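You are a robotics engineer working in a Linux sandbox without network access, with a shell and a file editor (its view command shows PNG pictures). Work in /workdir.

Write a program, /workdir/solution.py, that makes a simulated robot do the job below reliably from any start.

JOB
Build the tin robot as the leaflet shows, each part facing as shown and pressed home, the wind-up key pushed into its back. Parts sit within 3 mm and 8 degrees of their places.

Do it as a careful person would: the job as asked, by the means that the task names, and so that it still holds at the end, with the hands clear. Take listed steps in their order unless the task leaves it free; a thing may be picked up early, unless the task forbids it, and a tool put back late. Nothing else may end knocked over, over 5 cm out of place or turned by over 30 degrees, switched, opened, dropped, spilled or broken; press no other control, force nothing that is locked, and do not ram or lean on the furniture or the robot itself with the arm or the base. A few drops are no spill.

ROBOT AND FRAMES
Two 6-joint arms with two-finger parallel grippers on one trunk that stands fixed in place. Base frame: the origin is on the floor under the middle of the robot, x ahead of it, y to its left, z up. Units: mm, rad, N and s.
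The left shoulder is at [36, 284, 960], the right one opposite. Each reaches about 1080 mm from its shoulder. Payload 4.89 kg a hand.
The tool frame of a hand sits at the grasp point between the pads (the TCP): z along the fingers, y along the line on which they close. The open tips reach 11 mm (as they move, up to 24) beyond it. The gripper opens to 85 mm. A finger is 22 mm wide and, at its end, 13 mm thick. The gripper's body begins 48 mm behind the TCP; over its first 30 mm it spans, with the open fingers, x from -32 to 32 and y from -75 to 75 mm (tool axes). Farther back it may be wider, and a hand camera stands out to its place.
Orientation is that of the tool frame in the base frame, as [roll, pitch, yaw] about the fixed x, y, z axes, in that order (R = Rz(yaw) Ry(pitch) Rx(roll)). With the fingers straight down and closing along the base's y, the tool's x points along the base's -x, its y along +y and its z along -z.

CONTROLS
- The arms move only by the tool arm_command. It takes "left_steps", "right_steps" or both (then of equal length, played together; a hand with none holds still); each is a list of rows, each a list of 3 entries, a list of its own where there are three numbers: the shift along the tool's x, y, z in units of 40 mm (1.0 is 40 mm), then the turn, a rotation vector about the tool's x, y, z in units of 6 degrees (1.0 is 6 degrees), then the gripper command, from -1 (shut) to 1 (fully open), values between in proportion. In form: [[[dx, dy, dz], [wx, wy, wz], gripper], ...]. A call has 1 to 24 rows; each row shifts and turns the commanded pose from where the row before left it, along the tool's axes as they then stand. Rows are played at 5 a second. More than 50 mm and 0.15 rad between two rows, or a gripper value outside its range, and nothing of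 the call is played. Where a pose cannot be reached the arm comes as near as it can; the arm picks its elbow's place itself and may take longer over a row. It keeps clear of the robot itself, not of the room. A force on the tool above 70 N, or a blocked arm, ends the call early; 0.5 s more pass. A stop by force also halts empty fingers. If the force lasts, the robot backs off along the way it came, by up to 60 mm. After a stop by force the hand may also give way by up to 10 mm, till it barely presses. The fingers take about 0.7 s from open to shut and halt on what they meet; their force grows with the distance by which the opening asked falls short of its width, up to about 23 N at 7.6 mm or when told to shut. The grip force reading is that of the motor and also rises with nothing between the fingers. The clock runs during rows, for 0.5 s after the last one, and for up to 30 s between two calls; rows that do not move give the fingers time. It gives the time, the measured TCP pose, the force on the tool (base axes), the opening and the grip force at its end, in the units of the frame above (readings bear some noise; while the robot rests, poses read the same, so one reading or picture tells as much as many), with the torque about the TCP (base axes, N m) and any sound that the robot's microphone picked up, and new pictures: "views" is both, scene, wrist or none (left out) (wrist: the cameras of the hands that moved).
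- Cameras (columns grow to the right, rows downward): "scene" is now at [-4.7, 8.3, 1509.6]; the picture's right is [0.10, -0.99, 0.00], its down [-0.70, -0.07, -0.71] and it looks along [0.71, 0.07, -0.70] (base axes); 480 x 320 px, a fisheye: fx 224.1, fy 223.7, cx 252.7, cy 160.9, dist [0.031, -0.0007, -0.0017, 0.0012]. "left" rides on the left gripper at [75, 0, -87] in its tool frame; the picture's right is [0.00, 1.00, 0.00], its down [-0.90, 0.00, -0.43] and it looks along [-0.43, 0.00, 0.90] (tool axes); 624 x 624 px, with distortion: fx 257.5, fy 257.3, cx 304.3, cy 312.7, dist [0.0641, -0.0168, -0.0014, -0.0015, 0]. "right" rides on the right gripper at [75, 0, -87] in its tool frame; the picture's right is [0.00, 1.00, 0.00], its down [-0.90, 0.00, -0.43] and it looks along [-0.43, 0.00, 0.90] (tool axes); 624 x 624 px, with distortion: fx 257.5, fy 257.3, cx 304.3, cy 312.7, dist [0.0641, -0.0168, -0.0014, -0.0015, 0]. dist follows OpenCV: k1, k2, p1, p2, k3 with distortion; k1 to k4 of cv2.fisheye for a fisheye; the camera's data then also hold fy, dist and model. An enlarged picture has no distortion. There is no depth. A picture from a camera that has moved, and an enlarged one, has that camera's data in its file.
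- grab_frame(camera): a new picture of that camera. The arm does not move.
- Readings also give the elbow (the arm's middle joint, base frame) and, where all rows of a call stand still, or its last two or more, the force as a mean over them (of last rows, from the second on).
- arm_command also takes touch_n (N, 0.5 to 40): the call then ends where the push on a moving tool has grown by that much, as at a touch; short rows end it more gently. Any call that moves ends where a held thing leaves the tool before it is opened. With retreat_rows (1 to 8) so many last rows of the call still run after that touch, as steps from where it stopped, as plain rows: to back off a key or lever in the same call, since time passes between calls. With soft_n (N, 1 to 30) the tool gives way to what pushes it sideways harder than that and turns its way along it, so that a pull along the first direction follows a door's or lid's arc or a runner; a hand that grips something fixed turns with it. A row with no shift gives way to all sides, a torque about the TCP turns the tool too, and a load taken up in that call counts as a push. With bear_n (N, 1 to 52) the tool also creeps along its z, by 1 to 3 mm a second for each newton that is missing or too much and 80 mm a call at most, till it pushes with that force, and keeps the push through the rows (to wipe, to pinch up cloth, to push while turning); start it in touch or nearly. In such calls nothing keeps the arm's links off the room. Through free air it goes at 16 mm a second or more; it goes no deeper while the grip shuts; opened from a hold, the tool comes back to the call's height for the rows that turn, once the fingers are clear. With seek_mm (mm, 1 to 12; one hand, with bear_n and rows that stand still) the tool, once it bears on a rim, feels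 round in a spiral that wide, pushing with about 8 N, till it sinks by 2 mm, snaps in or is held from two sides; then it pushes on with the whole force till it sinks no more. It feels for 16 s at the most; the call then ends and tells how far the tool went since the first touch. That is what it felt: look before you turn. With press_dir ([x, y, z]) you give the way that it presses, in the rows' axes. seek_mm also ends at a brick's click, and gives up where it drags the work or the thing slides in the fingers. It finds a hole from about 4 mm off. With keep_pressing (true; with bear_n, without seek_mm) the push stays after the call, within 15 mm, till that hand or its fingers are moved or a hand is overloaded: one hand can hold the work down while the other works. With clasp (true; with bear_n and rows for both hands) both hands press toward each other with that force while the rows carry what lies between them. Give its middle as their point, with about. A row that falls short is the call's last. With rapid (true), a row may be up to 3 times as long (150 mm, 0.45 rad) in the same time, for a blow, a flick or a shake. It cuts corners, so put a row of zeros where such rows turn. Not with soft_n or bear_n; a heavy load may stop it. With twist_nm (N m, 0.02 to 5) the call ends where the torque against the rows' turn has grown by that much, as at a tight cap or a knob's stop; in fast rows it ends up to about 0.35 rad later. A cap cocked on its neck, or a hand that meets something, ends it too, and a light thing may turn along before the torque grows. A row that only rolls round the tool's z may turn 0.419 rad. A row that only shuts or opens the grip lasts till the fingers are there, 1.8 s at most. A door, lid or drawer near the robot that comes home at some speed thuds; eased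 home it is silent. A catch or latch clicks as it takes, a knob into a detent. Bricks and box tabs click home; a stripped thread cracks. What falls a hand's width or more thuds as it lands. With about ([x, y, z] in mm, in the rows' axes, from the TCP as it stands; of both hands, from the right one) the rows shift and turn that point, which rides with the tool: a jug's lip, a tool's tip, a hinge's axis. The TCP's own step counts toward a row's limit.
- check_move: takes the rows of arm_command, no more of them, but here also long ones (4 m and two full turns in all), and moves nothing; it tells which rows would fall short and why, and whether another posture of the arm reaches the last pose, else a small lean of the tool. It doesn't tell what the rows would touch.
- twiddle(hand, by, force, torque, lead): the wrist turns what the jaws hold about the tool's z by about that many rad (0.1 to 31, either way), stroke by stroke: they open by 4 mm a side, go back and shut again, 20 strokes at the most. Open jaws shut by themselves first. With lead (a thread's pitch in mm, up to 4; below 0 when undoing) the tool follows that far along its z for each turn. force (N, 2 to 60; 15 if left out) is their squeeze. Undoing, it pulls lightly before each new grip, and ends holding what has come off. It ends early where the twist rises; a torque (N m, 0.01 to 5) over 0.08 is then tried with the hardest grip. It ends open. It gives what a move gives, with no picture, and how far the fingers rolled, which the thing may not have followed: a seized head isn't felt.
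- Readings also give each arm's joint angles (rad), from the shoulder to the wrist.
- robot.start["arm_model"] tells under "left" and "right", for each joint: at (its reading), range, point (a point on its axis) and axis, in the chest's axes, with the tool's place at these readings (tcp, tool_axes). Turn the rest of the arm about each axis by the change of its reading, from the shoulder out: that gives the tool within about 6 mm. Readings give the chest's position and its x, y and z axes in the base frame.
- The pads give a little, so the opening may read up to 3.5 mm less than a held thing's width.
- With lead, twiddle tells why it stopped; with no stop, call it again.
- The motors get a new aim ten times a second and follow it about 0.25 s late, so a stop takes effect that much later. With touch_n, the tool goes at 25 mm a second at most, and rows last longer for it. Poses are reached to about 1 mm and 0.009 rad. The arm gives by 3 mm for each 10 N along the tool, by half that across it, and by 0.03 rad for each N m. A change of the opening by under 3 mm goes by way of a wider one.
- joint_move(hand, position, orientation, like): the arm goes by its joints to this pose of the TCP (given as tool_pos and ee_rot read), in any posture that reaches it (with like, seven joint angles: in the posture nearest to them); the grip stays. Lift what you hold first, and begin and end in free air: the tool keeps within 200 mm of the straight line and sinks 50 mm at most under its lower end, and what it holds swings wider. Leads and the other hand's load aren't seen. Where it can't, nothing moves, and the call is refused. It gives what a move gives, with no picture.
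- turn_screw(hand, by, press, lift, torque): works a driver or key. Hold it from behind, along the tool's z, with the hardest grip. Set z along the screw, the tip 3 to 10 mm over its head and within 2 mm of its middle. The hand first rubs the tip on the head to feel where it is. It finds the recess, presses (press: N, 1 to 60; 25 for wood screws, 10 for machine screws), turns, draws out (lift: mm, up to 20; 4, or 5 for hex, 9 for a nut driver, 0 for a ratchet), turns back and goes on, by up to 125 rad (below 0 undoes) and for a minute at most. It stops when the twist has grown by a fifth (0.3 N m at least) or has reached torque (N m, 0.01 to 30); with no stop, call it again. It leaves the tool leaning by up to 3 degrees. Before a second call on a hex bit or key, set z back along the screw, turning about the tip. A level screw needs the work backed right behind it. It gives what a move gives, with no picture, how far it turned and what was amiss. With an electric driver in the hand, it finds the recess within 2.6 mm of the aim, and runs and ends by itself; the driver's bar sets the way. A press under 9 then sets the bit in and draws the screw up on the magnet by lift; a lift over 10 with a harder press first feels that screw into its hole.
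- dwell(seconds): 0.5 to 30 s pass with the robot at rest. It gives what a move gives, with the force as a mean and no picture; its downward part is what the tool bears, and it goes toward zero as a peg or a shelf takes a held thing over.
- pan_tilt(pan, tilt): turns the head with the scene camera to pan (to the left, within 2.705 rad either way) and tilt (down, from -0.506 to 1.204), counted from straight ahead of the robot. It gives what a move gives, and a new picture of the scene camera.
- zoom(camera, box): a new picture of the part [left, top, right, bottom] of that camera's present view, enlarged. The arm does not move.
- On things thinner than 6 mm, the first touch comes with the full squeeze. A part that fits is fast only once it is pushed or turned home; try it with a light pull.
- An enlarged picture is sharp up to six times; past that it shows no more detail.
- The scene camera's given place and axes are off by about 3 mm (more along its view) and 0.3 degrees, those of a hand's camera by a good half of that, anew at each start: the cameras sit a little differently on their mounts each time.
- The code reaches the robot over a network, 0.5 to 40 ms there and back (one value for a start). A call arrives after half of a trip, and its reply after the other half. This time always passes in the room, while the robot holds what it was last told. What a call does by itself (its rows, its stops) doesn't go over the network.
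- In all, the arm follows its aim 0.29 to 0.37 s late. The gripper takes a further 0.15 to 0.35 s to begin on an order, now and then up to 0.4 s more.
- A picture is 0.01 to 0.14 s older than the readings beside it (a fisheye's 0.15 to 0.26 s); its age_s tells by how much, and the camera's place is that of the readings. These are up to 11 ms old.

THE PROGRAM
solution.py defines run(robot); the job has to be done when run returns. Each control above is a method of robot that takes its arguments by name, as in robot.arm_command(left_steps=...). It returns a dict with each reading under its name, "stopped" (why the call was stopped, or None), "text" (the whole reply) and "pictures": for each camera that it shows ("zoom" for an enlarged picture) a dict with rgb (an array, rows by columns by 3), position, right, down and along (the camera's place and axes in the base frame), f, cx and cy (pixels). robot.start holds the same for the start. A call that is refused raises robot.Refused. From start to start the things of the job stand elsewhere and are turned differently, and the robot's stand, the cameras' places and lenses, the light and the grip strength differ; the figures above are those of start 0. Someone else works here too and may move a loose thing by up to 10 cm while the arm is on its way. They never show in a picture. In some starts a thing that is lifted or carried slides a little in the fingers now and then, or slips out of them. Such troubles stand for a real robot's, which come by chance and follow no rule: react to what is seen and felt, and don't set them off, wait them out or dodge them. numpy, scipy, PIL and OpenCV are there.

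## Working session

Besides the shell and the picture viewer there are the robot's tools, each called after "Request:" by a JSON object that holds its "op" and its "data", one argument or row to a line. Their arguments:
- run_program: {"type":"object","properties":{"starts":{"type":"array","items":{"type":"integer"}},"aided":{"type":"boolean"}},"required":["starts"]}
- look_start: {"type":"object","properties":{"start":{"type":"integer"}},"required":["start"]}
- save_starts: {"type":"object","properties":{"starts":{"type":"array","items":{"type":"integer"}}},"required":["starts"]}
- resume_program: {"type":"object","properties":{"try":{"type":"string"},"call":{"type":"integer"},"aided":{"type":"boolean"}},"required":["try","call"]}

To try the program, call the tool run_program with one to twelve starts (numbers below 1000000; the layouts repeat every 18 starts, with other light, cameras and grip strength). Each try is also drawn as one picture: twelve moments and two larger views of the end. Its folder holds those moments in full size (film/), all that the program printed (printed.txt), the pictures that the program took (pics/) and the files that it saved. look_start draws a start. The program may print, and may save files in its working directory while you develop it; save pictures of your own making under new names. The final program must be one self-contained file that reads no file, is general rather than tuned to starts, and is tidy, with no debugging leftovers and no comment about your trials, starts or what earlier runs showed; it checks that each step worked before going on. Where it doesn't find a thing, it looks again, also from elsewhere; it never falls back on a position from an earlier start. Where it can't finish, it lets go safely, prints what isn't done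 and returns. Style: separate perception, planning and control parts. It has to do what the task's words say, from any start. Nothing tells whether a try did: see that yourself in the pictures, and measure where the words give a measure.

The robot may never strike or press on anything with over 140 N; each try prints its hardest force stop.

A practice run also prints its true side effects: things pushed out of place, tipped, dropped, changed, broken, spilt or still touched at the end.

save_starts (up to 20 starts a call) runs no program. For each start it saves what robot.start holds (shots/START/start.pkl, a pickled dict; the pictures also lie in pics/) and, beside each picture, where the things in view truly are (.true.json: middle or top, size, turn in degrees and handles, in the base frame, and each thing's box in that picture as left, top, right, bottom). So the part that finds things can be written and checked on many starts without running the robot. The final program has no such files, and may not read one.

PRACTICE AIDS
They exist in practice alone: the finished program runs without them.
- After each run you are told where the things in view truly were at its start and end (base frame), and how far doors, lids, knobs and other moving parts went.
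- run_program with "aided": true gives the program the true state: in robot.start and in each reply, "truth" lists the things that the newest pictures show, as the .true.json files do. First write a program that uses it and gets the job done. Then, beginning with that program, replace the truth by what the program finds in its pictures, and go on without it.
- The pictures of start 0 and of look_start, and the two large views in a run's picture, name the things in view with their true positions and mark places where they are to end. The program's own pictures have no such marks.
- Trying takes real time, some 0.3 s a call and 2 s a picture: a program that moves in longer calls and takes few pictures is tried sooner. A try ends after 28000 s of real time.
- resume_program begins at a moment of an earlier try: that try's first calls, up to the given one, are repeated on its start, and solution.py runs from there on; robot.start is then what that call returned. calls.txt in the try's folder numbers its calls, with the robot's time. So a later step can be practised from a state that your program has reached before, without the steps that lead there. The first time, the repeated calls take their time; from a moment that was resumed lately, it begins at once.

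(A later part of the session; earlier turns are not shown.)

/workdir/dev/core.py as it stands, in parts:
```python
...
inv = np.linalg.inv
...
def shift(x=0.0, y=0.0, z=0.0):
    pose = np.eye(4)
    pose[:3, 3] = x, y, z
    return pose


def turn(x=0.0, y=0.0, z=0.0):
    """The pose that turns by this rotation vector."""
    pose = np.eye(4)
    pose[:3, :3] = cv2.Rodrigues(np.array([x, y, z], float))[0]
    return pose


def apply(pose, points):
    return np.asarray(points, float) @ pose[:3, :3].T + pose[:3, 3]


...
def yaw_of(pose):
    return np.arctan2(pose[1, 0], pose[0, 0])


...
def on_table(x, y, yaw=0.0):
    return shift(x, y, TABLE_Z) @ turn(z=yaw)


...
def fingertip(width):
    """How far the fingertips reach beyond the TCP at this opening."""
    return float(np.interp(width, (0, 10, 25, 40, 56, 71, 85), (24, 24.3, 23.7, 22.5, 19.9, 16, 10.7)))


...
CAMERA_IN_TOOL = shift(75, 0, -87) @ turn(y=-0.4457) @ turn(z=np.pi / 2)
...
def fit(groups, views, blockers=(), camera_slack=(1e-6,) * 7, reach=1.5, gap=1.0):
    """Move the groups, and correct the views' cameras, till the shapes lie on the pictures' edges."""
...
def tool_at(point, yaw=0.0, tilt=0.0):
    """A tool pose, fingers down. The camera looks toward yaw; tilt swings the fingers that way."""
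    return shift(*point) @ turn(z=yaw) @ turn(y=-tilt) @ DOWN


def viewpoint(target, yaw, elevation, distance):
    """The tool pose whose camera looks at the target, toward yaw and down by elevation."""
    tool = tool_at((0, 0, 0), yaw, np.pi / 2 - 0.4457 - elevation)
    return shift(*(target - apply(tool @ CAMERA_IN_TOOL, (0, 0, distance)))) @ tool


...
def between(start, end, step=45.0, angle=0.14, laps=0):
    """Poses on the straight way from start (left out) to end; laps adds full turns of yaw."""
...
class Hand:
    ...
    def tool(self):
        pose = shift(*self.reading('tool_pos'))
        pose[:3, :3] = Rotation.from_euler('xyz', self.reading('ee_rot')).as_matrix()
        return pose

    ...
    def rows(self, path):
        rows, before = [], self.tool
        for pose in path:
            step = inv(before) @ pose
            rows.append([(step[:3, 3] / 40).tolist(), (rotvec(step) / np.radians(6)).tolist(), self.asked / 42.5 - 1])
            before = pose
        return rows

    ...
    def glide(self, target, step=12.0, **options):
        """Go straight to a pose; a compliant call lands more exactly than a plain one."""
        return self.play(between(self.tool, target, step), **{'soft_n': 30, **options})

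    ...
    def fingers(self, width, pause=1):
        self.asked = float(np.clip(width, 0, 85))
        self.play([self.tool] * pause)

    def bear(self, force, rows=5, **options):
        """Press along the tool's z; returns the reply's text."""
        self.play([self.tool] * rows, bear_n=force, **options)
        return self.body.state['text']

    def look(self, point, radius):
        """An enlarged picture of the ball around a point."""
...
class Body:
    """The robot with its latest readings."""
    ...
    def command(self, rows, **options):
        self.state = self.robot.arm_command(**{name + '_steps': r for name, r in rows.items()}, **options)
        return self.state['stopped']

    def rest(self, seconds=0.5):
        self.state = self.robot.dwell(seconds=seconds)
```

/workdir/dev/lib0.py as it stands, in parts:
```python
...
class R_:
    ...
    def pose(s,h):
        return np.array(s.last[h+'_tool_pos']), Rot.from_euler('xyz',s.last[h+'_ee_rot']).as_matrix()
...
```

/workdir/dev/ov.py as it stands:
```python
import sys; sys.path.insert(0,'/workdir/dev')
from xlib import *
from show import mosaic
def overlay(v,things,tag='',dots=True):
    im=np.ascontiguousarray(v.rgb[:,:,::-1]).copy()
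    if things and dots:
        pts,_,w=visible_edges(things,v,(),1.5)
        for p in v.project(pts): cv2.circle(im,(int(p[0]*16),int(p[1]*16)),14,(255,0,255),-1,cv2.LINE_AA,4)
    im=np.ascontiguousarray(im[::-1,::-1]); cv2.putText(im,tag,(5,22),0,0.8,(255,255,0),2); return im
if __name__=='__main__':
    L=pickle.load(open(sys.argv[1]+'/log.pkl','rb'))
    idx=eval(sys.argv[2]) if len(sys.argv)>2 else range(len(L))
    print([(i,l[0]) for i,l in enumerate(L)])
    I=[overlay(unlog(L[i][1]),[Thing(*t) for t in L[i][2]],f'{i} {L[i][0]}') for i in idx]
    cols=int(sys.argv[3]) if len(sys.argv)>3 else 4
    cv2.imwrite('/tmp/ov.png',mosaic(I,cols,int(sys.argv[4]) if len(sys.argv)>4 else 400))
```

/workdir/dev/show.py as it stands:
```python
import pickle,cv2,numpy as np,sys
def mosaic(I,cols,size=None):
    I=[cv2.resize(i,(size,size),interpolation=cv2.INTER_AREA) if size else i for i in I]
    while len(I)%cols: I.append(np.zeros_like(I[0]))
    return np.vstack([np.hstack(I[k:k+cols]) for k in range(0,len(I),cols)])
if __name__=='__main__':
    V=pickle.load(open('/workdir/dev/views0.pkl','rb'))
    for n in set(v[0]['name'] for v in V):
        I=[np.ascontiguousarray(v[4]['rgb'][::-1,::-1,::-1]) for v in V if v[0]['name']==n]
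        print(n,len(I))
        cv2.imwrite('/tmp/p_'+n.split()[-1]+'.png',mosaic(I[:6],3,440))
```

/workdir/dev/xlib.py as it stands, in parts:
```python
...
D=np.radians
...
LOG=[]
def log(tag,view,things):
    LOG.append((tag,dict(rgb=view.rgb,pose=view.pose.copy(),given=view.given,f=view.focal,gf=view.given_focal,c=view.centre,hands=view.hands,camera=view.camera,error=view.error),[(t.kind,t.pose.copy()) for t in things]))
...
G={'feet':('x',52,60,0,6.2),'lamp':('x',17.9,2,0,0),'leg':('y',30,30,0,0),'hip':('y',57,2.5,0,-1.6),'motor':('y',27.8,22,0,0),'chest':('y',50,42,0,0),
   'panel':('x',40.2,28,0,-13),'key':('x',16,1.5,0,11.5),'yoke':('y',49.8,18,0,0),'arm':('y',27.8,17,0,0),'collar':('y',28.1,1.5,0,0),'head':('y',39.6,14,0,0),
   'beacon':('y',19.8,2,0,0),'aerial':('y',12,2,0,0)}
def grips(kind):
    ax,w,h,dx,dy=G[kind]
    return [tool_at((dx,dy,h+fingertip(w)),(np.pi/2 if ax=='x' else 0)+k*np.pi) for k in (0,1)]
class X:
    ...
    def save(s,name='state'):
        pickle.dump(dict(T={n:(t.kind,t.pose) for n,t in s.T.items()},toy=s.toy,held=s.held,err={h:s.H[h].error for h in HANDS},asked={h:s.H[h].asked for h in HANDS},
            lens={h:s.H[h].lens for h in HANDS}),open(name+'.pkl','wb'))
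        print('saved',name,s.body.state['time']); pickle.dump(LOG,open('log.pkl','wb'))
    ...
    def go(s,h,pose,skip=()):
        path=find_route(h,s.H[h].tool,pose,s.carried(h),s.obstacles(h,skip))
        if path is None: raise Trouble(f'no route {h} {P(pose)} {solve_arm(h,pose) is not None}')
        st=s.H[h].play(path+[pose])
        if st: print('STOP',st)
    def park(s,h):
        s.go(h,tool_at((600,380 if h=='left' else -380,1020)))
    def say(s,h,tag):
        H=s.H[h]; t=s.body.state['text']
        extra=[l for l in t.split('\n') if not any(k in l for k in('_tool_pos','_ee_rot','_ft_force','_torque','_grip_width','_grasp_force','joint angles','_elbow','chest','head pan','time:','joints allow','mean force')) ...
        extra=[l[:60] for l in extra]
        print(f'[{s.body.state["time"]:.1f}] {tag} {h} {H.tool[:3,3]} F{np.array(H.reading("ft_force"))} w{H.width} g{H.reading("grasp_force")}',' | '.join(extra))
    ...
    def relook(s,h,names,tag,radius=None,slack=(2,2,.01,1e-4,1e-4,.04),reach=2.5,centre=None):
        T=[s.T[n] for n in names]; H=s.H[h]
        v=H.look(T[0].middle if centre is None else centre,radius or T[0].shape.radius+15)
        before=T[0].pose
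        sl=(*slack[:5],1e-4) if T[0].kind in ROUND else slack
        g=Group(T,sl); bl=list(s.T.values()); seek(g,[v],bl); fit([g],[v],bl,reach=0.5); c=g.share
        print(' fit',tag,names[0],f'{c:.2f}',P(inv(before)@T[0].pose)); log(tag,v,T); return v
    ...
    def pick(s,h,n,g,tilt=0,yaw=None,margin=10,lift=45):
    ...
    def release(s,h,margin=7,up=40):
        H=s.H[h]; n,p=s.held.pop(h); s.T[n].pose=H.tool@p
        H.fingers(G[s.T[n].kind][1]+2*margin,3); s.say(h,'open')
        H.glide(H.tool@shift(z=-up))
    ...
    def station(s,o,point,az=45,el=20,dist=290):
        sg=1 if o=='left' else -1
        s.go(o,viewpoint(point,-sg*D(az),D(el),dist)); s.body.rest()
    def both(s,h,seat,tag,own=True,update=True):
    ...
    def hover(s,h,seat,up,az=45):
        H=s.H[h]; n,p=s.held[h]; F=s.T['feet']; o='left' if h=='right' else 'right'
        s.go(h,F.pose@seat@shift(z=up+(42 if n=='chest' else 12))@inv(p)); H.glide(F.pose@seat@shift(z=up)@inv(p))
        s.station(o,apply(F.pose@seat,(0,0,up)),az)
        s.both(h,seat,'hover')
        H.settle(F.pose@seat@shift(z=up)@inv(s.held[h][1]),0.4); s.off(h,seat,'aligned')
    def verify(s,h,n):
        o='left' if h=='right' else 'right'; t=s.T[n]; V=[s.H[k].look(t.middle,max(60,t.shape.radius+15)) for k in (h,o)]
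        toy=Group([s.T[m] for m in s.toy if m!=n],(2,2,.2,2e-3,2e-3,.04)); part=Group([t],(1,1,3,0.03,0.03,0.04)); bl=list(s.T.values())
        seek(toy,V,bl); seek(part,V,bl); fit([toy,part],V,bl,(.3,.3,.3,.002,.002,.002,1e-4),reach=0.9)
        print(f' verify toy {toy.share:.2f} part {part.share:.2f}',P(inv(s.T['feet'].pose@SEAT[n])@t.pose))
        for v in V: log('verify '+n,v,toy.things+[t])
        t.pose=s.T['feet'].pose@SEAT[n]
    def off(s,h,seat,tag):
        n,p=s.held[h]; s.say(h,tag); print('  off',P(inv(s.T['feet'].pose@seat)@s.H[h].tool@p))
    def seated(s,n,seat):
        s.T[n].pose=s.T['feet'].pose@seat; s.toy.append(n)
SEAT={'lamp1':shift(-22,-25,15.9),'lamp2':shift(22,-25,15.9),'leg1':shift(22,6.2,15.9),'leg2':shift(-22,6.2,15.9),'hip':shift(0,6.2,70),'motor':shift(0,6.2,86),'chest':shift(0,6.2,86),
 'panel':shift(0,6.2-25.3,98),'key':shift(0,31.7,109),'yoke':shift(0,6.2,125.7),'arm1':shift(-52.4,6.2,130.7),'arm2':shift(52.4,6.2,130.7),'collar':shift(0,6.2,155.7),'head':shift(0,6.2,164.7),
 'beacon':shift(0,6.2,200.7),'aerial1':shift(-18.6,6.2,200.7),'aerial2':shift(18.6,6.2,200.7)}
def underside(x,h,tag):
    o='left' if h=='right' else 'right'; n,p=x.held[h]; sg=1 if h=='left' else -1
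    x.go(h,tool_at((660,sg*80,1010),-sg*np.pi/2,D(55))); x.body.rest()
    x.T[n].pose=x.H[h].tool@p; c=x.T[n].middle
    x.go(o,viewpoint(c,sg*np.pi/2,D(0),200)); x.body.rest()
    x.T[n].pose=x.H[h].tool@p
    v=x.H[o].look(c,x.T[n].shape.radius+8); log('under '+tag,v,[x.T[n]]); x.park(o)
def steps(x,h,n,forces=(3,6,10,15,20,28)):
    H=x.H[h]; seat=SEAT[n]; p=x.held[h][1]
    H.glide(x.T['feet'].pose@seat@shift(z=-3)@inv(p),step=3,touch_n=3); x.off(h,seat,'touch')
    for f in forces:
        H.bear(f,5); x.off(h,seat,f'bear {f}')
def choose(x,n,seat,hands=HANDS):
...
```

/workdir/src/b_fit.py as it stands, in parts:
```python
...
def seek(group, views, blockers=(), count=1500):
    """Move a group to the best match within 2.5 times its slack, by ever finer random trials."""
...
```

Request:
{"op": "resume_program", "data": {
  "try": "013_start0",
  "call": 199
}}

```text
start 0: the program ran to its end; ended at 392 s after 51 calls; force stops 0; side effects: none; picture: runs/014_start0/film.png
truly, at the start (base frame, mm): robot foot unit middle [818.0, -50.0, 781.0], turned 47.0 degrees; ribbed leg middle [708.0, 6.0, 767.0], turned 41.0 degrees; ribbed leg middle [702.0, -110.0, 767.0], turned 178.0 degrees; clockwork motor middle [674.0, -205.0, 762.0], turned 41.0 degrees; dial panel middle [748.0, -269.0, 761.0], turned -76.0 degrees; wind-up key middle [869.0, -268.0, 747.0], turned -54.0 degrees; neck collar middle [916.0, 71.0, 744.0], turned -17.0 degrees; toe lamp middle [686.0, 268.0, 747.0], turned 19.0 degrees; toe lamp middle [952.0, -361.0, 747.0], turned 169.0 degrees; hip block middle [718.0, 115.0, 752.0], turned 106.0 degrees; chest shell middle [832.0, 89.0, 771.0], turned 32.0 degrees; shoulder yoke middle [955.0, 179.0, 765.0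], turned -108.0 degrees; claw arm middle [763.0, 250.0, 752.0], turned -99.0 degrees; claw arm middle [963.0, -284.0, 752.0], turned 58.0 degrees; robot head middle [791.0, -153.0, 761.0], turned 63.0 degrees; head beacon middle [939.0, -11.0, 749.0], turned -36.0 degrees
truly, at the end (base frame, mm): robot foot unit middle [802.0, -45.0, 781.0], turned -90.0 degrees; ribbed leg middle [808.0, -24.0, 783.0], turned -18.0 degrees; ribbed leg middle [808.0, -67.0, 783.0], turned 126.0 degrees; clockwork motor middle [808.0, -46.0, 848.0], turned 89.0 degrees; dial panel middle [748.0, -269.0, 761.0], turned -76.0 degrees; wind-up key middle [869.0, -268.0, 747.0], turned -54.0 degrees; toe lamp middle [777.0, -23.0, 763.0], turned 18.0 degrees; toe lamp middle [777.0, -67.0, 763.0], turned 169.0 degrees; hip block middle [806.0, -46.0, 822.0], turned -91.0 degrees; chest shell middle [805.0, -45.0, 857.0], turned -91.0 degrees; shoulder yoke middle [955.0, 179.0, 765.0], turned -108.0 degrees; claw arm middle [763.0, 250.0, 752.0], turned -99.0 degrees; claw arm middle [963.0, -284.0, 752.0], turned 58.0 degrees; robot head middle [791.0, -153.0, 761.0], turned 63.0 degrees; head beacon middle [939.0, -11.0, 749.0], turned -36.0 degrees; aerial middle [811.0, 301.0, 758.0], turned -80.0 degrees
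, np.float64(20.143500000000085))
 fit pick motor 0.76 [0.28 0.1  0.  ] r[-0.   -0.   -0.18]
[320.1] down right [ 674.9 -203.3  785.6] F[0.1 0.4 0.6] w47.9 g0.1 
  off [-0.63  0.28 -0.12] r[0.09 0.12 0.25]
[322.2] shut right [ 674.8 -203.3  785.6] F[0.6 0.4 0.2] w27.8 g23.0 
[323.7] lifted right [ 674.8 -203.2  830.2] F[ 0.  -0.7  0. ] w27.8 g23.1 
 grip fit lifted motor 0.77 [ 0.25  0.4  -0.11] [-0.12  0.44 -0.56]
 both hover toy 0.45 [-0.52 -0.55  0.01] r[-0.07  0.12 -0.17] part 0.66 [ 0.43  0.35 -0.14] [-0.24  0.24 -0.78]
[335.3] aligned right [807.9 -44.4 883.7] F[-0.1 -0.3 -0.2] w27.8 g23.0 
  off [-0.04 -0.2  12.23] r[0.04 0.02 0.25]
[337.1] touch right [807.2 -44.3 872. ] F[0.5 0.6 1. ] w27.8 g22.9 stopped in row 6 (right hand): the force on the tool changed
  off [0.03 0.5  0.52] r[ 0.04  0.02 -0.21]
[338.7] bear 6 right [807.3 -44.3 871.9] F[-0.8  0.3  6.2] w27.8 g23.1 
  off [-0.06  0.4   0.43] r[ 0.04  0.14 -0.21]
[340.4] bear 11 right [807.4 -44.3 871.9] F[-2.3 -0.9  9.9] w27.8 g22.8 
  off [0.03 0.3  0.42] r[ 0.04  0.02 -0.21]
[342.5] open right [807.4 -44.3 871.9] F[0.8 0.2 0.3] w42.7 g0.1 
 verify toy 0.47 part 0.67 [-0.1   0.12  0.41] r[ 0.04  0.51 -0.34]
saved motor 345.0
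chest (np.float64(13.390649647113648), 'left', 0, None, 0, np.float64(24.967416756592314))
 fit pick chest 0.61 [-0.6   0.47 -0.  ] r[-0.    0.   -0.03]
[359.5] down left [829.4  91.8 803.1] F[ 0.4  0.3 -0.2] w69.9 g0.1 
  off [-0.   -0.   -0.23] r[ 0.09 -0.    0.05]
[361.6] shut left [829.4  91.9 803.4] F[0.  0.5 0.6] w49.7 g22.5 
[363.1] lifted left [829.1  91.9 847.9] F[ 1.1 -0.2 -1. ] w49.7 g22.7 
 grip fit lifted chest 0.62 [-0.22  0.64 -0.5 ] [0.09 0.05 0.02]
 both hover toy 0.46 [ 0.17 -0.03  0.32] r[ 0.08 -0.26 -0.03] part 0.50 [-0.11 -0.47 -0.49] [-0.1   0.04 -0.08]
[382.0] aligned left [808.2 -45.5 903.1] F[ 0.1  0.  -1.3] w49.7 g22.8 
  off [ 0.47 -0.11 13.85] r[-0.39 -0.05 -0.29]
[383.7] touch left [807.9 -45.1 889.9] F[-0.2 -0.1 -2.1] w49.7 g22.6 heard: snap | stopped in row 6 (left hand): the force on the tool changed 
  off [-0.05  0.09  0.64] r[0.07 0.06 0.23]
[385.4] bear 6 left [807.9 -45.1 889.8] F[-0.5  0.7  5.4] w49.7 g22.3 
  off [0.08 0.09 0.54] r[ 0.07 -0.05  0.23]
[387.1] bear 11 left [807.9 -45.1 889.8] F[-1.2  1.8  9.6] w49.7 g22.8 
  off [0.08 0.23 0.54] r[ 0.19 -0.05  0.23]
[389.2] open left [807.9 -45.1 889.8] F[ 0.4 -0.3  0.1] w64.1 g0.1 
 verify toy 0.48 part 0.44 [ 0.18 -0.24 -0.26] r[-0.19  0.09  0.13]
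saved chest 391.7
saved state 391.7
```

```bash
cd /workdir && tail -1 runs/014_start0/calls.txt; sed -i "s/'panel':('x',40.2,28,0,-13),'key':('x',16,1.5,0,11.5)/'panel':('x',40.2,25.5,0,-14.6),'key':('x',38.8,1.5,0,25)/" dev/xlib.py
cat > solution.py <<'E'
import sys; sys.path.insert(0,'/workdir/dev')
from xlib import *
def run(robot):
    x=X(robot,'/workdir/runs/014_start0/state.pkl')
    try:
        n='panel'; seat=SEAT[n]; F=x.T['feet']
        _,h,gi,yaw,flip,_=choose(x,n,seat); o='left' if h=='right' else 'right'; H=x.H[h]
        x.park(o); x.pick(h,n,gi); underside(x,h,n)
        x.hover(h,seat@shift(y=-3),27)
        H.glide(F.pose@seat@shift(z=27)@inv(x.held[h][1])); x.off(h,seat,'wall')
        steps(x,h,n,(6,11))
        x.release(h); x.body.rest(); x.seated(n,seat); x.verify(h,n); x.save(n)
        n='key'; seat=SEAT[n]
        _,h,gi,yaw,flip,_=choose(x,n,seat); o='left' if h=='right' else 'right'; H=x.H[h]
        x.park(o); x.pick(h,n,gi)
        x.hover(h,seat@shift(y=40),0,az=100); x.save('keyhover')
        H.glide(F.pose@seat@shift(y=8)@inv(x.held[h][1]),step=2.5,touch_n=2); x.off(h,seat,'in')
        x.both(h,seat,'in')
    finally: x.save()
E
```

```text
250 391.7 s zoom
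```

Request:
{"op": "resume_program", "data": {
  "try": "014_start0",
  "call": 250
}}

```text
start 0: the program crashed; ended at 462 s after 43 calls; force stops 0; side effects: tr key is still touched; picture: runs/015_start0/film.png
truly, at the start (base frame, mm): robot foot unit middle [818.0, -50.0, 781.0], turned 47.0 degrees; ribbed leg middle [708.0, 6.0, 767.0], turned 41.0 degrees; ribbed leg middle [702.0, -110.0, 767.0], turned 178.0 degrees; clockwork motor middle [674.0, -205.0, 762.0], turned 41.0 degrees; dial panel middle [748.0, -269.0, 761.0], turned -76.0 degrees; wind-up key middle [869.0, -268.0, 747.0], turned -54.0 degrees; neck collar middle [916.0, 71.0, 744.0], turned -17.0 degrees; toe lamp middle [686.0, 268.0, 747.0], turned 19.0 degrees; toe lamp middle [952.0, -361.0, 747.0], turned 169.0 degrees; hip block middle [718.0, 115.0, 752.0], turned 106.0 degrees; chest shell middle [832.0, 89.0, 771.0], turned 32.0 degrees; shoulder yoke middle [955.0, 179.0, 765.0], turned -108.0 degrees; claw arm middle [763.0, 250.0, 752.0], turned -99.0 degrees; claw arm middle [963.0, -284.0, 752.0], turned 58.0 degrees; robot head middle [791.0, -153.0, 761.0], turned 63.0 degrees; head beacon middle [939.0, -11.0, 749.0], turned -36.0 degrees
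truly, at the end (base frame, mm): robot foot unit middle [802.0, -45.0, 781.0], turned -90.0 degrees; ribbed leg middle [808.0, -23.0, 783.0], turned -18.0 degrees; ribbed leg middle [808.0, -67.0, 783.0], turned 126.0 degrees; dial panel middle [775.0, -46.0, 859.0], turned -90.0 degrees; wind-up key middle [868.0, -268.0, 792.0], turned -54.0 degrees; neck collar middle [916.0, 71.0, 744.0], turned -17.0 degrees; toe lamp middle [777.0, -23.0, 763.0], turned 18.0 degrees; toe lamp middle [777.0, -67.0, 763.0], turned 169.0 degrees; hip block middle [806.0, -45.0, 822.0], turned -91.0 degrees; chest shell middle [805.0, -45.0, 857.0], turned -91.0 degrees; shoulder yoke middle [955.0, 179.0, 765.0], turned -108.0 degrees; claw arm middle [763.0, 250.0, 752.0], turned -99.0 degrees; claw arm middle [963.0, -284.0, 752.0], turned 58.0 degrees; robot head middle [791.0, -153.0, 761.0], turned 63.0 degrees; head beacon middle [939.0, -11.0, 749.0], turned -36.0 degrees; aerial middle [951.0, -126.0, 758.0], turned -44.0 degrees
g22.5 
[406.6] lifted right [ 740.9 -269.7  832. ] F[-0.7  0.1 -0.2] w39.7 g22.7 
 grip fit lifted panel 0.71 [-0.04  0.78  0.28] [-0.29  1.32  0.86]
 both hover toy 0.44 [-0.04 -0.39  0.19] r[-0.01  0.19  0.05] part 0.55 [ 1.46  0.36 -0.6 ] [-0.08  1.65  1.19]
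[435.0] aligned right [764.5 -46.1 912.8] F[-0.5  0.1 -0.1] w39.7 g22.6 
  off [ 0.66  0.53 27.48] r[ 0.44 -0.06  0.21]
[435.9] wall right [767.1 -45.5 912.4] F[-1.5  0.   0.5] w39.7 g22.6 
  off [ 0.26 -0.43 26.9 ] r[-0.24 -0.19 -0.26]
[438.6] touch right [766.7 -45.8 885.9] F[0.6 0.  0.5] w39.7 g23.2 stopped in row 10 (right hand): the force on the tool change
  off [ 0.58 -0.7   0.45] r[-0.07 -0.19 -0.26]
[440.2] bear 6 right [766.7 -45.7 885.7] F[-1.5  0.2  6.2] w39.7 g22.6 
  off [ 0.48 -0.6   0.27] r[ 0.04 -0.18 -0.26]
[441.9] bear 11 right [766.6 -45.6 885.7] F[-1.5 -0.3 10.2] w39.7 g23.1 
  off [ 0.38 -0.61  0.3 ] r[ 0.16 -0.18 -0.26]
[444.0] open right [766.7 -45.6 885.8] F[0.3 0.5 0.1] w54.1 g0.0 
 verify toy 0.44 part 0.61 [ 0.32 -0.77  0.51] r[ 0.63 -0.21 -0.33]
saved panel 446.5
key (np.float64(8.294562700119137), 'right', 0, None, 0, np.float64(5.885454107946185))
 fit pick key 0.57 [-0.2   0.22  0.  ] r[-0.   -0.   -0.58]
[459.2] down right [ 889.1 -253.3  763.5] F[0.  0.5 0.3] w59.3 g0.0 
  off [ 0.32 -0.05  0.6 ] r[0.09 0.17 0.04]
[460.9] shut right [ 889.1 -253.3  763.6] F[-0.9  0.1  0.3] w37.1 g22.8 
[462.4] lifted right [ 888.8 -253.5  808. ] F[-0.8 -0.2 -0.1] w37.1 g23.4 
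 grip fit lifted key 0.52 [-0.59  0.54  0.37] [-0.13 -0.78  0.21]
saved state 462.4
Traceback (most recent call last):
  File "solution.py", line 16, in run
    x.hover(h,seat@shift(y=40),0,az=100); x.save('keyhover')
    ~~~~~~~^^^^^^^^^^^^^^^^^^^^^^^^^^^^^
  File "/workdir/dev/xlib.py", line 126, in hover
    s.go(h,F.pose@seat@shift(z=up+(42 if n=='chest' else 12))@inv(p)); H.glide(F.pose@seat@shift(z=up)@inv(p))
    ~~~~^^^^^^^^^^^^^^^^^^^^^^^^^^^^^^^^^^^^^^^^^^^^^^^^^^^^^^^^^^^^^
  File "/workdir/dev/xlib.py", line 55, in go
    if path is None: raise Trouble(f'no route {h} {P(pose)} {solve_arm(h,pose) is not None}')
                     ^^^^^^^^^^^^^^^^^^^^^^^^^^^^^^^^^^^^^^^^^^^^^^^^^^^^^^^^^^^^^^^^^^^^^^^^
core.Trouble: no route right [897.71 -45.46 885.29] r[  -0.69 -179.72   -0.07] False
```

```bash
cd /workdir && tail -1 runs/015_start0/calls.txt; sed -i "s/'panel':shift(0,6.2-25.3,98)/'panel':shift(0,6.2-25.9,98.3)/; s/'motor':shift(0,6.2,86)/'motor':shift(0,6.2,86.2)/" dev/xlib.py
cat > solution.py <<'E'
import sys; sys.path.insert(0,'/workdir/dev')
from xlib import *
def run(robot):
    x=X(robot,'/workdir/runs/015_start0/state.pkl')
    try:
        F=x.T['feet']; L=x.H['left']
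        x.go('right',tool_at((700,-330,900)))
        g=SEAT['chest']@grips('chest')[0]; L.asked=70
        x.go('left',F.pose@g@shift(z=-40)); L.glide(F.pose@g); L.fingers(0,2); x.say('left','shut')
        rel=inv(L.tool)@F.pose; L.glide(shift(z=10)@L.tool); x.say('left','up')
        L.glide(shift(-75,30,0)@L.tool); L.glide(shift(z=-14)@L.tool,step=3,touch_n=4); x.say('left','down')
        L.fingers(70,3); F.pose=L.tool@rel; F.pose=on_table(*F.pose[:2,3],yaw_of(F.pose)); L.glide(shift(z=50)@L.tool)
        for m in x.toy[1:]: x.T[m].pose=F.pose@SEAT[m]
        x.body.rest(); x.relook('left',x.toy,'moved',80,centre=apply(F.pose,(0,0,100))); x.park('left')
        n='key'; seat=SEAT[n]; h='right'; H=x.H[h]
        x.hover(h,seat@shift(y=40),0,az=100); x.save('keyhover')
        H.glide(F.pose@seat@shift(y=8)@inv(x.held[h][1]),step=2.5,touch_n=2); x.off(h,seat,'in')
        x.both(h,seat,'in')
    finally: x.save()
E
```

```text
293 462.4 s zoom
```

Request:
{"op": "resume_program", "data": {
  "try": "015_start0",
  "call": 293
}}

```text
start 0: the program ran to its end; ended at 502 s after 25 calls; force stops 0; side effects: tr key is still touched; picture: runs/016_start0/film.png
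truly, at the start (base frame, mm): robot foot unit middle [818.0, -50.0, 781.0], turned 47.0 degrees; ribbed leg middle [708.0, 6.0, 767.0], turned 41.0 degrees; ribbed leg middle [702.0, -110.0, 767.0], turned 178.0 degrees; clockwork motor middle [674.0, -205.0, 762.0], turned 41.0 degrees; dial panel middle [748.0, -269.0, 761.0], turned -76.0 degrees; wind-up key middle [869.0, -268.0, 747.0], turned -54.0 degrees; neck collar middle [916.0, 71.0, 744.0], turned -17.0 degrees; toe lamp middle [686.0, 268.0, 747.0], turned 19.0 degrees; toe lamp middle [952.0, -361.0, 747.0], turned 169.0 degrees; hip block middle [718.0, 115.0, 752.0], turned 106.0 degrees; chest shell middle [832.0, 89.0, 771.0], turned 32.0 degrees; shoulder yoke middle [955.0, 179.0, 765.0], turned -108.0 degrees; claw arm middle [763.0, 250.0, 752.0], turned -99.0 degrees; claw arm middle [963.0, -284.0, 752.0], turned 58.0 degrees; robot head middle [791.0, -153.0, 761.0], turned 63.0 degrees; head beacon middle [939.0, -11.0, 749.0], turned -36.0 degrees
truly, at the end (base frame, mm): robot foot unit middle [729.0, -16.0, 781.0], turned -91.0 degrees; ribbed leg middle [736.0, 5.0, 783.0], turned -19.0 degrees; ribbed leg middle [735.0, -38.0, 783.0], turned 125.0 degrees; clockwork motor middle [735.0, -17.0, 849.0], turned 89.0 degrees; dial panel middle [702.0, -16.0, 861.0], turned -91.0 degrees; wind-up key middle [792.0, -19.0, 858.0], turned -90.0 degrees; neck collar middle [916.0, 71.0, 744.0], turned -17.0 degrees; toe lamp middle [704.0, 6.0, 763.0], turned 18.0 degrees; toe lamp middle [704.0, -38.0, 763.0], turned 169.0 degrees; hip block middle [734.0, -17.0, 823.0], turned -91.0 degrees; chest shell middle [732.0, -17.0, 859.0], turned -91.0 degrees; shoulder yoke middle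 [955.0, 179.0, 765.0], turned -108.0 degrees; claw arm middle [763.0, 250.0, 752.0], turned -99.0 degrees; claw arm middle [963.0, -284.0, 752.0], turned 58.0 degrees; robot head middle [791.0, -153.0, 761.0], turned 63.0 degrees; head beacon middle [939.0, -11.0, 749.0], turned -36.0 degrees
[472.7] shut left [806.1 -44.6 898.9] F[-4.2  0.4 18. ] w50.4 g22.5 heard: pop
[473.6] up left [806.  -44.6 899.1] F[-2.9 -0.6  2. ] w50.4 g23.3 
[476.6] down left [732.3 -14.5 899.2] F[ 1.5 -0.2  2.6] w50.4 g22.0 stopped in row 3 (left hand): the force on the tool changed 
 fit moved feet 0.40 [1.83 1.61 0.  ] r[-0.01 -0.    0.09]
 both hover toy 0.44 [ 1.04 -1.37  0.27] r[ 0.05  0.16 -0.06] part 0.60 [-0.02  0.51  0.19] [ 0.28 -0.12 -0.  ]
[500.3] aligned right [826.  -18.5 873.6] F[-0.8  0.   0.6] w37.6 g22.6 
  off [-0.29  0.39  0.53] r[-0.04 -0.15  0.27]
saved keyhover 500.3
[501.9] in right [817.  -18.9 873.9] F[-0.2  0.6 -0.6] w37.6 g23.3 stopped in row 6 (right hand): the force on the tool changed
  off [ 0.13 31.39  0.84] r[-0.04 -0.09  0.21]
 both in toy 0.42 [-1.73 -0.1   0.23] r[ 0.2   0.04 -0.94] part 0.66 [0.2  0.01 0.  ] [0.15 1.09 0.02]
saved state 501.9
```

```bash
cd /workdir && python3 dev/ov.py runs/016_start0 "[0,1,2,4]" 4 450; cp /tmp/ov.png /tmp/a.png; python3 dev/ov.py runs/015_start0 "[1,2,4,6]" 4 450; python3 -c "
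import cv2,numpy as np
cv2.imwrite('/tmp/ov.png',np.vstack([cv2.imread('/tmp/ov.png'),cv2.imread('/tmp/a.png')]))"
```

```text
[(0, 'moved'), (1, 'hover key'), (2, 'hover key'), (3, 'in key'), (4, 'in key')]
[(0, 'pick'), (1, 'lifted'), (2, 'under panel'), (3, 'hover panel'), (4, 'hover panel'), (5, 'verify panel'), (6, 'verify panel'), (7, 'pick'), (8, 'lifted')]
```

View /tmp/ov.png

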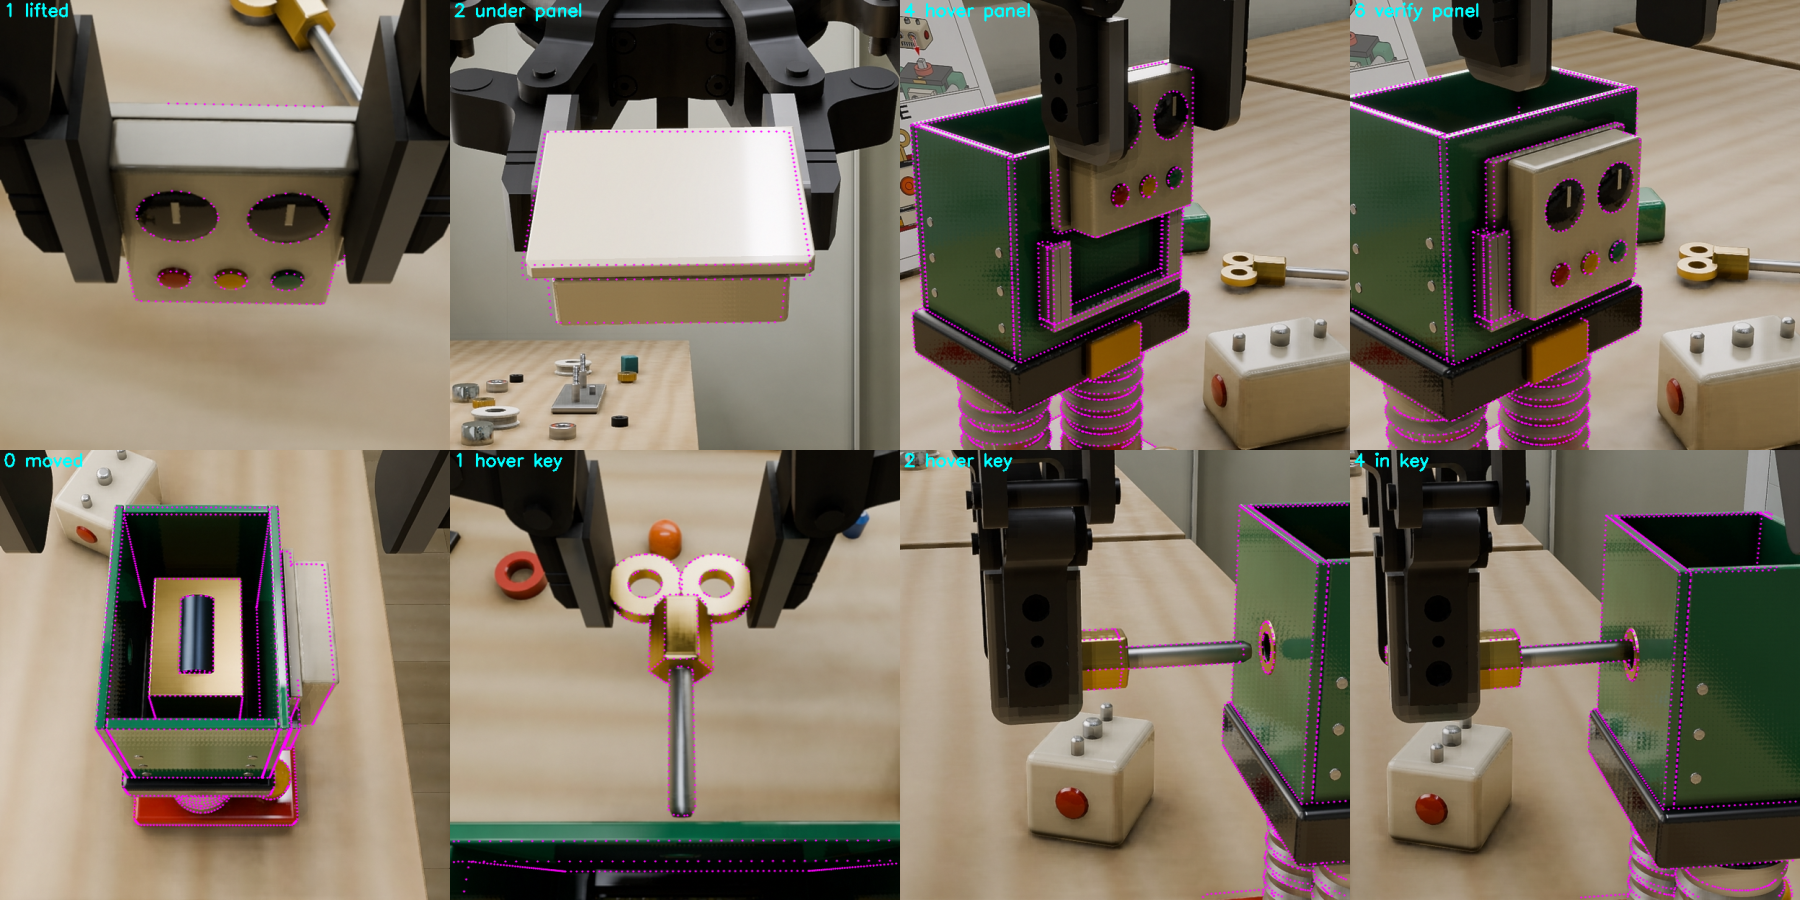

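```bash
cd /workdir && python3 - <<'E'
s=open('solution.py').read()
s=s.replace("g=SEAT['chest']@grips('chest')[0]; L.asked=70","g=SEAT['chest']@tool_at((0,0,40+fingertip(70)),np.pi/2); L.asked=85")
s=s.replace("L.fingers(70,3)","L.fingers(85,3)")
s=s.replace("""        x.both(h,seat,'in')
""","""        x.both(h,seat,'in'); x.save('keyin')
        L.asked=22
        back=F.pose@SEAT['panel']@shift(0,-13.6,18.5)@turn(z=np.pi/2)@tool_at((0,0,0),0,D(52))@shift(x=9,z=-fingertip(22))
        x.go('left',back@shift(z=-25)); x.say('left','near')
        L.glide(F.pose@shift(y=-8)@inv(F.pose)@back); L.glide(F.pose@shift(y=4)@inv(F.pose)@back,step=1.5,touch_n=1.5); x.say('left','backed'); print(P(inv(F.pose)@L.tool@inv(inv(F.pose)@back)))
        log('back',L.look(apply(L.tool,(0,0,25)),70),[])
        d=(inv(H.tool)@F.pose)[:3,:3]@np.array([0,-1.,0])
        for f in (3,6,10,14):
            H.bear(f,6,press_dir=d.tolist()); x.off(h,seat,f'bear {f}'); x.say('left','')
""")
open('solution.py','w').write(s)
E
```

```text
(no output)
```

Request:
{"op": "resume_program", "data": {
  "try": "015_start0",
  "call": 293
}}

```text
start 0: the program ran to its end; ended at 522 s after 34 calls; force stops 0; side effects: tr panel is still touched; tr key is still touched; picture: runs/017_start0/film.png
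truly, at the start (base frame, mm): robot foot unit middle [818.0, -50.0, 781.0], turned 47.0 degrees; ribbed leg middle [708.0, 6.0, 767.0], turned 41.0 degrees; ribbed leg middle [702.0, -110.0, 767.0], turned 178.0 degrees; clockwork motor middle [674.0, -205.0, 762.0], turned 41.0 degrees; dial panel middle [748.0, -269.0, 761.0], turned -76.0 degrees; wind-up key middle [869.0, -268.0, 747.0], turned -54.0 degrees; neck collar middle [916.0, 71.0, 744.0], turned -17.0 degrees; toe lamp middle [686.0, 268.0, 747.0], turned 19.0 degrees; toe lamp middle [952.0, -361.0, 747.0], turned 169.0 degrees; hip block middle [718.0, 115.0, 752.0], turned 106.0 degrees; chest shell middle [832.0, 89.0, 771.0], turned 32.0 degrees; shoulder yoke middle [955.0, 179.0, 765.0], turned -108.0 degrees; claw arm middle [763.0, 250.0, 752.0], turned -99.0 degrees; claw arm middle [963.0, -284.0, 752.0], turned 58.0 degrees; robot head middle [791.0, -153.0, 761.0], turned 63.0 degrees; head beacon middle [939.0, -11.0, 749.0], turned -36.0 degrees
truly, at the end (base frame, mm): robot foot unit middle [724.0, -15.0, 781.0], turned -90.0 degrees; ribbed leg middle [731.0, 7.0, 783.0], turned -18.0 degrees; ribbed leg middle [730.0, -37.0, 783.0], turned 126.0 degrees; clockwork motor middle [729.0, -15.0, 849.0], turned 90.0 degrees; dial panel middle [698.0, -16.0, 860.0], turned -90.0 degrees; wind-up key middle [755.0, -15.0, 857.0], turned -90.0 degrees; neck collar middle [916.0, 71.0, 744.0], turned -17.0 degrees; toe lamp middle [699.0, 7.0, 764.0], turned 19.0 degrees; toe lamp middle [699.0, -37.0, 764.0], turned 170.0 degrees; hip block middle [728.0, -15.0, 823.0], turned -90.0 degrees; chest shell middle [726.0, -15.0, 858.0], turned -90.0 degrees; shoulder yoke middle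 [955.0, 179.0, 765.0], turned -108.0 degrees; claw arm middle [763.0, 250.0, 752.0], turned -99.0 degrees; claw arm middle [963.0, -284.0, 752.0], turned 58.0 degrees; robot head middle [791.0, -153.0, 761.0], turned 63.0 degrees; head beacon middle [939.0, -11.0, 749.0], turned -36.0 degrees
[471.8] shut left [807.6 -44.1 884.1] F[ 0.7  0.9 -0.5] w69.9 g22.7 
[472.7] up left [807.6 -44.3 891.9] F[-0.7  0.3 -5. ] w69.9 g22.6 
[476.4] down left [732.7 -14.6 884.2] F[ 0.  -0.8 -4.9] w69.9 g22.6 stopped in row 5 (left hand): the force on the tool changed 
 fit moved feet 0.37 [-0.6  -0.22  0.01] r[ 0.  -0.   0.4]
 both hover toy 0.44 [-0.53  0.46  0.56] r[ 0.08  0.1  -0.36] part 0.68 [ 0.91  0.58 -0.2 ] [-0.06  0.18  0.04]
[499.3] aligned right [823.5 -14.9 872.7] F[ 0.3 -1.  -1. ] w37.4 g22.7 
  off [-0.29  0.04 -0.62] r[ 0.31 -0.05 -0.01]
saved keyhover 499.3
[502.6] in right [791.4 -14.4 872.9] F[ 0.5  0.5 -0.5] w37.4 g22.9 
  off [-0.59  7.89 -0.32] r[ 0.2  -0.05 -0.01]
 both in toy 0.50 [-0.29  0.22  0.17] r[0.01 0.15 0.18] part 0.65 [-0.46 -0.17  0.16] [-0.05 -0.25 -0.22]
saved keyin 502.6
[511.6] near left [650.6 -14.3 881.4] F[-0.1  0.3  0.7] w22.2 g0.0 
[514.8] backed left [668.6 -14.  865.4] F[-0.3  0.4  0.3] w22.2 g0.0 stopped in row 8 (left hand): the force on the tool changed 
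[ 0.62 -0.64  0.26] r[-0.13 -0.27  0.07]
[516.7] bear 3 right [787.6 -14.8 872.8] F[-0.2  0.1  0.3] w37.4 g22.6 
  off [ 0.1   4.41 -0.8 ] r[ 0.55 -0.15 -0.02]
[516.7]  left [668.5 -14.  865.4] F[-0.7 -0.3  0.8] w22.2 g0.0 
[518.6] bear 6 right [782.1 -14.6 873.5] F[4.4 0.1 1. ] w37.4 g22.8 
  off [-0.11 -1.02 -0.17] r[ 0.72 -0.15 -0.08]
[518.6]  left [667.6 -14.  865.4] F[-2.4  0.7  0.3] w22.2 g0.2 
[520.5] bear 10 right [780.4 -14.9 872.9] F[ 6.7 -0.1 -0.3] w37.4 g22.6 
  off [ 0.29 -2.67 -0.81] r[ 0.84 -0.27  0.04]
[520.5]  left [666.1 -14.1 865.4] F[-7.4 -0.3  0.3] w22.2 g0.3 
[522.3] bear 14 right [778.9 -15.2 873.5] F[11.2  0.2 -0.5] w37.4 g23.2 
  off [ 0.5  -4.03 -0.36] r[ 1.18 -0.15 -0.07]
[522.3]  left [665.3 -14.4 865.4] F[-10.2   0.9   0.9] w22.2 g0.1 
saved state 522.3
```

```bash
cd /workdir && tail -1 runs/017_start0/calls.txt; cat > solution.py <<'E'
import sys; sys.path.insert(0,'/workdir/dev')
from xlib import *
def run(robot):
    x=X(robot,'/workdir/runs/017_start0/state.pkl')
    try:
        F=x.T['feet']; L=x.H['left']; n='key'; seat=SEAT[n]; h='right'; H=x.H[h]; p=x.held[h][1]
        L.glide(F.pose@shift(y=-3)@inv(F.pose)@L.tool)
        for y in (-3,-1,1,3,5,8):
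            H.glide(F.pose@seat@shift(y=y)@inv(p)); x.body.rest(); print(y,x.body.state['right_mean force'],(inv(F.pose@seat)@H.tool@p)[:3,3],'heard' in x.body.state['text'])
        L.glide(L.tool@shift(z=-30)); x.station('left',apply(F.pose@seat,(0,0,0)),100); x.both(h,seat,'pulled'); p=x.held[h][1]
        for y in (4,3,2,1,0,-1,-2):
            H.glide(F.pose@seat@shift(y=y)@inv(p)); t=x.body.state['text']; x.body.rest(); print(y,x.body.state['right_mean force'],(inv(F.pose@seat)@H.tool@p)[:3,3],'heard' in t)
        x.both(h,seat,'pushed'); x.off(h,seat,'pushed')
        x.release(h,5); x.body.rest(); x.seated(n,seat); x.verify(h,n); x.save(n)
    finally: x.save()
E
```

```text
327 522.3 s arm_command
```

Request:
{"op": "resume_program", "data": {
  "try": "017_start0",
  "call": 327
}}

```text
start 0: the program ran to its end; ended at 567 s after 41 calls; force stops 0; side effects: none; picture: runs/018_start0/film.png
truly, at the start (base frame, mm): robot foot unit middle [818.0, -50.0, 781.0], turned 47.0 degrees; ribbed leg middle [708.0, 6.0, 767.0], turned 41.0 degrees; ribbed leg middle [702.0, -110.0, 767.0], turned 178.0 degrees; clockwork motor middle [674.0, -205.0, 762.0], turned 41.0 degrees; dial panel middle [748.0, -269.0, 761.0], turned -76.0 degrees; wind-up key middle [869.0, -268.0, 747.0], turned -54.0 degrees; neck collar middle [916.0, 71.0, 744.0], turned -17.0 degrees; toe lamp middle [686.0, 268.0, 747.0], turned 19.0 degrees; toe lamp middle [952.0, -361.0, 747.0], turned 169.0 degrees; hip block middle [718.0, 115.0, 752.0], turned 106.0 degrees; chest shell middle [832.0, 89.0, 771.0], turned 32.0 degrees; shoulder yoke middle [955.0, 179.0, 765.0], turned -108.0 degrees; claw arm middle [763.0, 250.0, 752.0], turned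 -99.0 degrees; claw arm middle [963.0, -284.0, 752.0], turned 58.0 degrees; robot head middle [791.0, -153.0, 761.0], turned 63.0 degrees; head beacon middle [939.0, -11.0, 749.0], turned -36.0 degrees
truly, at the end (base frame, mm): robot foot unit middle [722.0, -15.0, 781.0], turned -90.0 degrees; ribbed leg middle [729.0, 7.0, 783.0], turned -18.0 degrees; ribbed leg middle [729.0, -37.0, 783.0], turned 126.0 degrees; clockwork motor middle [728.0, -15.0, 848.0], turned 90.0 degrees; dial panel middle [695.0, -16.0, 859.0], turned -90.0 degrees; wind-up key middle [754.0, -15.0, 855.0], turned -90.0 degrees; neck collar middle [916.0, 71.0, 744.0], turned -17.0 degrees; toe lamp middle [697.0, 7.0, 763.0], turned 19.0 degrees; toe lamp middle [697.0, -37.0, 763.0], turned 170.0 degrees; hip block middle [727.0, -15.0, 822.0], turned -90.0 degrees; chest shell middle [725.0, -15.0, 857.0], turned -90.0 degrees; shoulder yoke middle [955.0, 179.0, 765.0], turned -108.0 degrees; claw arm middle [763.0, 250.0, 752.0], turned -99.0 degrees; claw arm middle [963.0, -284.0, 752.0], turned 58.0 degrees; robot head middle [791.0, -153.0, 761.0], turned 63.0 degrees; head beacon middle [939.0, -11.0, 749.0], turned -36.0 degrees
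-3 [1.48, -0.34, -0.48] [-0.35 -5.18 -0.48] False
-1 [0.19, 0.12, -0.71] [ 0.13 -1.38  0.21] False
1 [0.17, -0.2, -0.74] [-0.29  0.42 -0.19] False
3 [0.0, -0.07, -0.76] [0.19 3.53 0.4 ] False
5 [-0.05, 0.17, -0.01] [ 0.01  5.44 -0.23] False
8 [0.2, -0.47, -0.04] [-0.29  7.43  0.09] False
 both pulled toy 0.53 [-0.35 -2.97  0.08] r[-0.07  0.15  0.19] part 0.67 [-0.98  0.16 -0.05] [ 0.5  -0.52  0.24]
4 [0.23, 0.03, -0.7] [0.61 4.62 0.04] False
3 [0.39, 0.01, -0.42] [-0.39  2.52  0.23] False
2 [0.19, -0.05, -0.99] [-0.7   2.52  0.03] False
1 [0.06, 0.09, -0.7] [ 0.77  0.76 -0.11] False
0 [-0.06, 0.01, -0.29] [-0.28 -0.38 -0.17] False
-1 [0.46, -0.18, -0.44] [-0.28 -0.38 -0.17] False
-2 [0.09, -0.07, -0.39] [ 0.   -1.88 -0.06] False
 both pushed toy 0.53 [ 0.29 -1.98 -0.09] r[-0.07  0.02 -0.09] part 0.62 [ 0.38 -0.31  0.06] [ 0.46 -0.75  0.23]
[560.1] pushed right [777.9 -15.1 873.1] F[ 0.2 -1.1 -0.5] w37.2 g23.0 
  off [-0.06 -0.42  0.01] r[ 0.99 -0.12 -0.48]
[564.4] open right [778.1 -15.4 873.8] F[-0.6 -0.2  0. ] w48.7 g0.1 
 verify toy 0.57 part 0.61 [ 0.04 -0.24 -1.51] r[-2.83  0.78  0.04]
saved key 566.9
saved state 566.9
```

```bash
cd /workdir
tail -1 runs/018_start0/calls.txt
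cat > solution.py <<'E'
import sys; sys.path.insert(0,'/workdir/dev')
from xlib import *
def run(robot):
    body=Body(robot); H=body.hands; out=[]
    for x,y in((690,410),(950,410),(950,140),(690,140)):
        paths={}
        for h,k in(('left',1),('right',-1)):
            eye=viewpoint(np.array([x,k*y,740.]),0,D(70),400)@CAMERA_IN_TOOL
            tool=tool_at((0,0,0),0,D(20)); tool=shift(*eye[:3,3]-apply(tool,CAMERA_IN_TOOL[:3,3]))@tool
            paths[h]=between(H[h].tool,tool)
        n=max(map(len,paths.values()))+1
        body.command({h:H[h].rows(p+[p[-1]]*(n-len(p))) for h,p in paths.items()})
        for h,k in(('left',1),('right',-1)): log('tile',H[h].look(np.array([x,k*y,740.]),205),[])
    pickle.dump(LOG,open('log.pkl','wb'))
E
```

```text
368 566.9 s zoom
```

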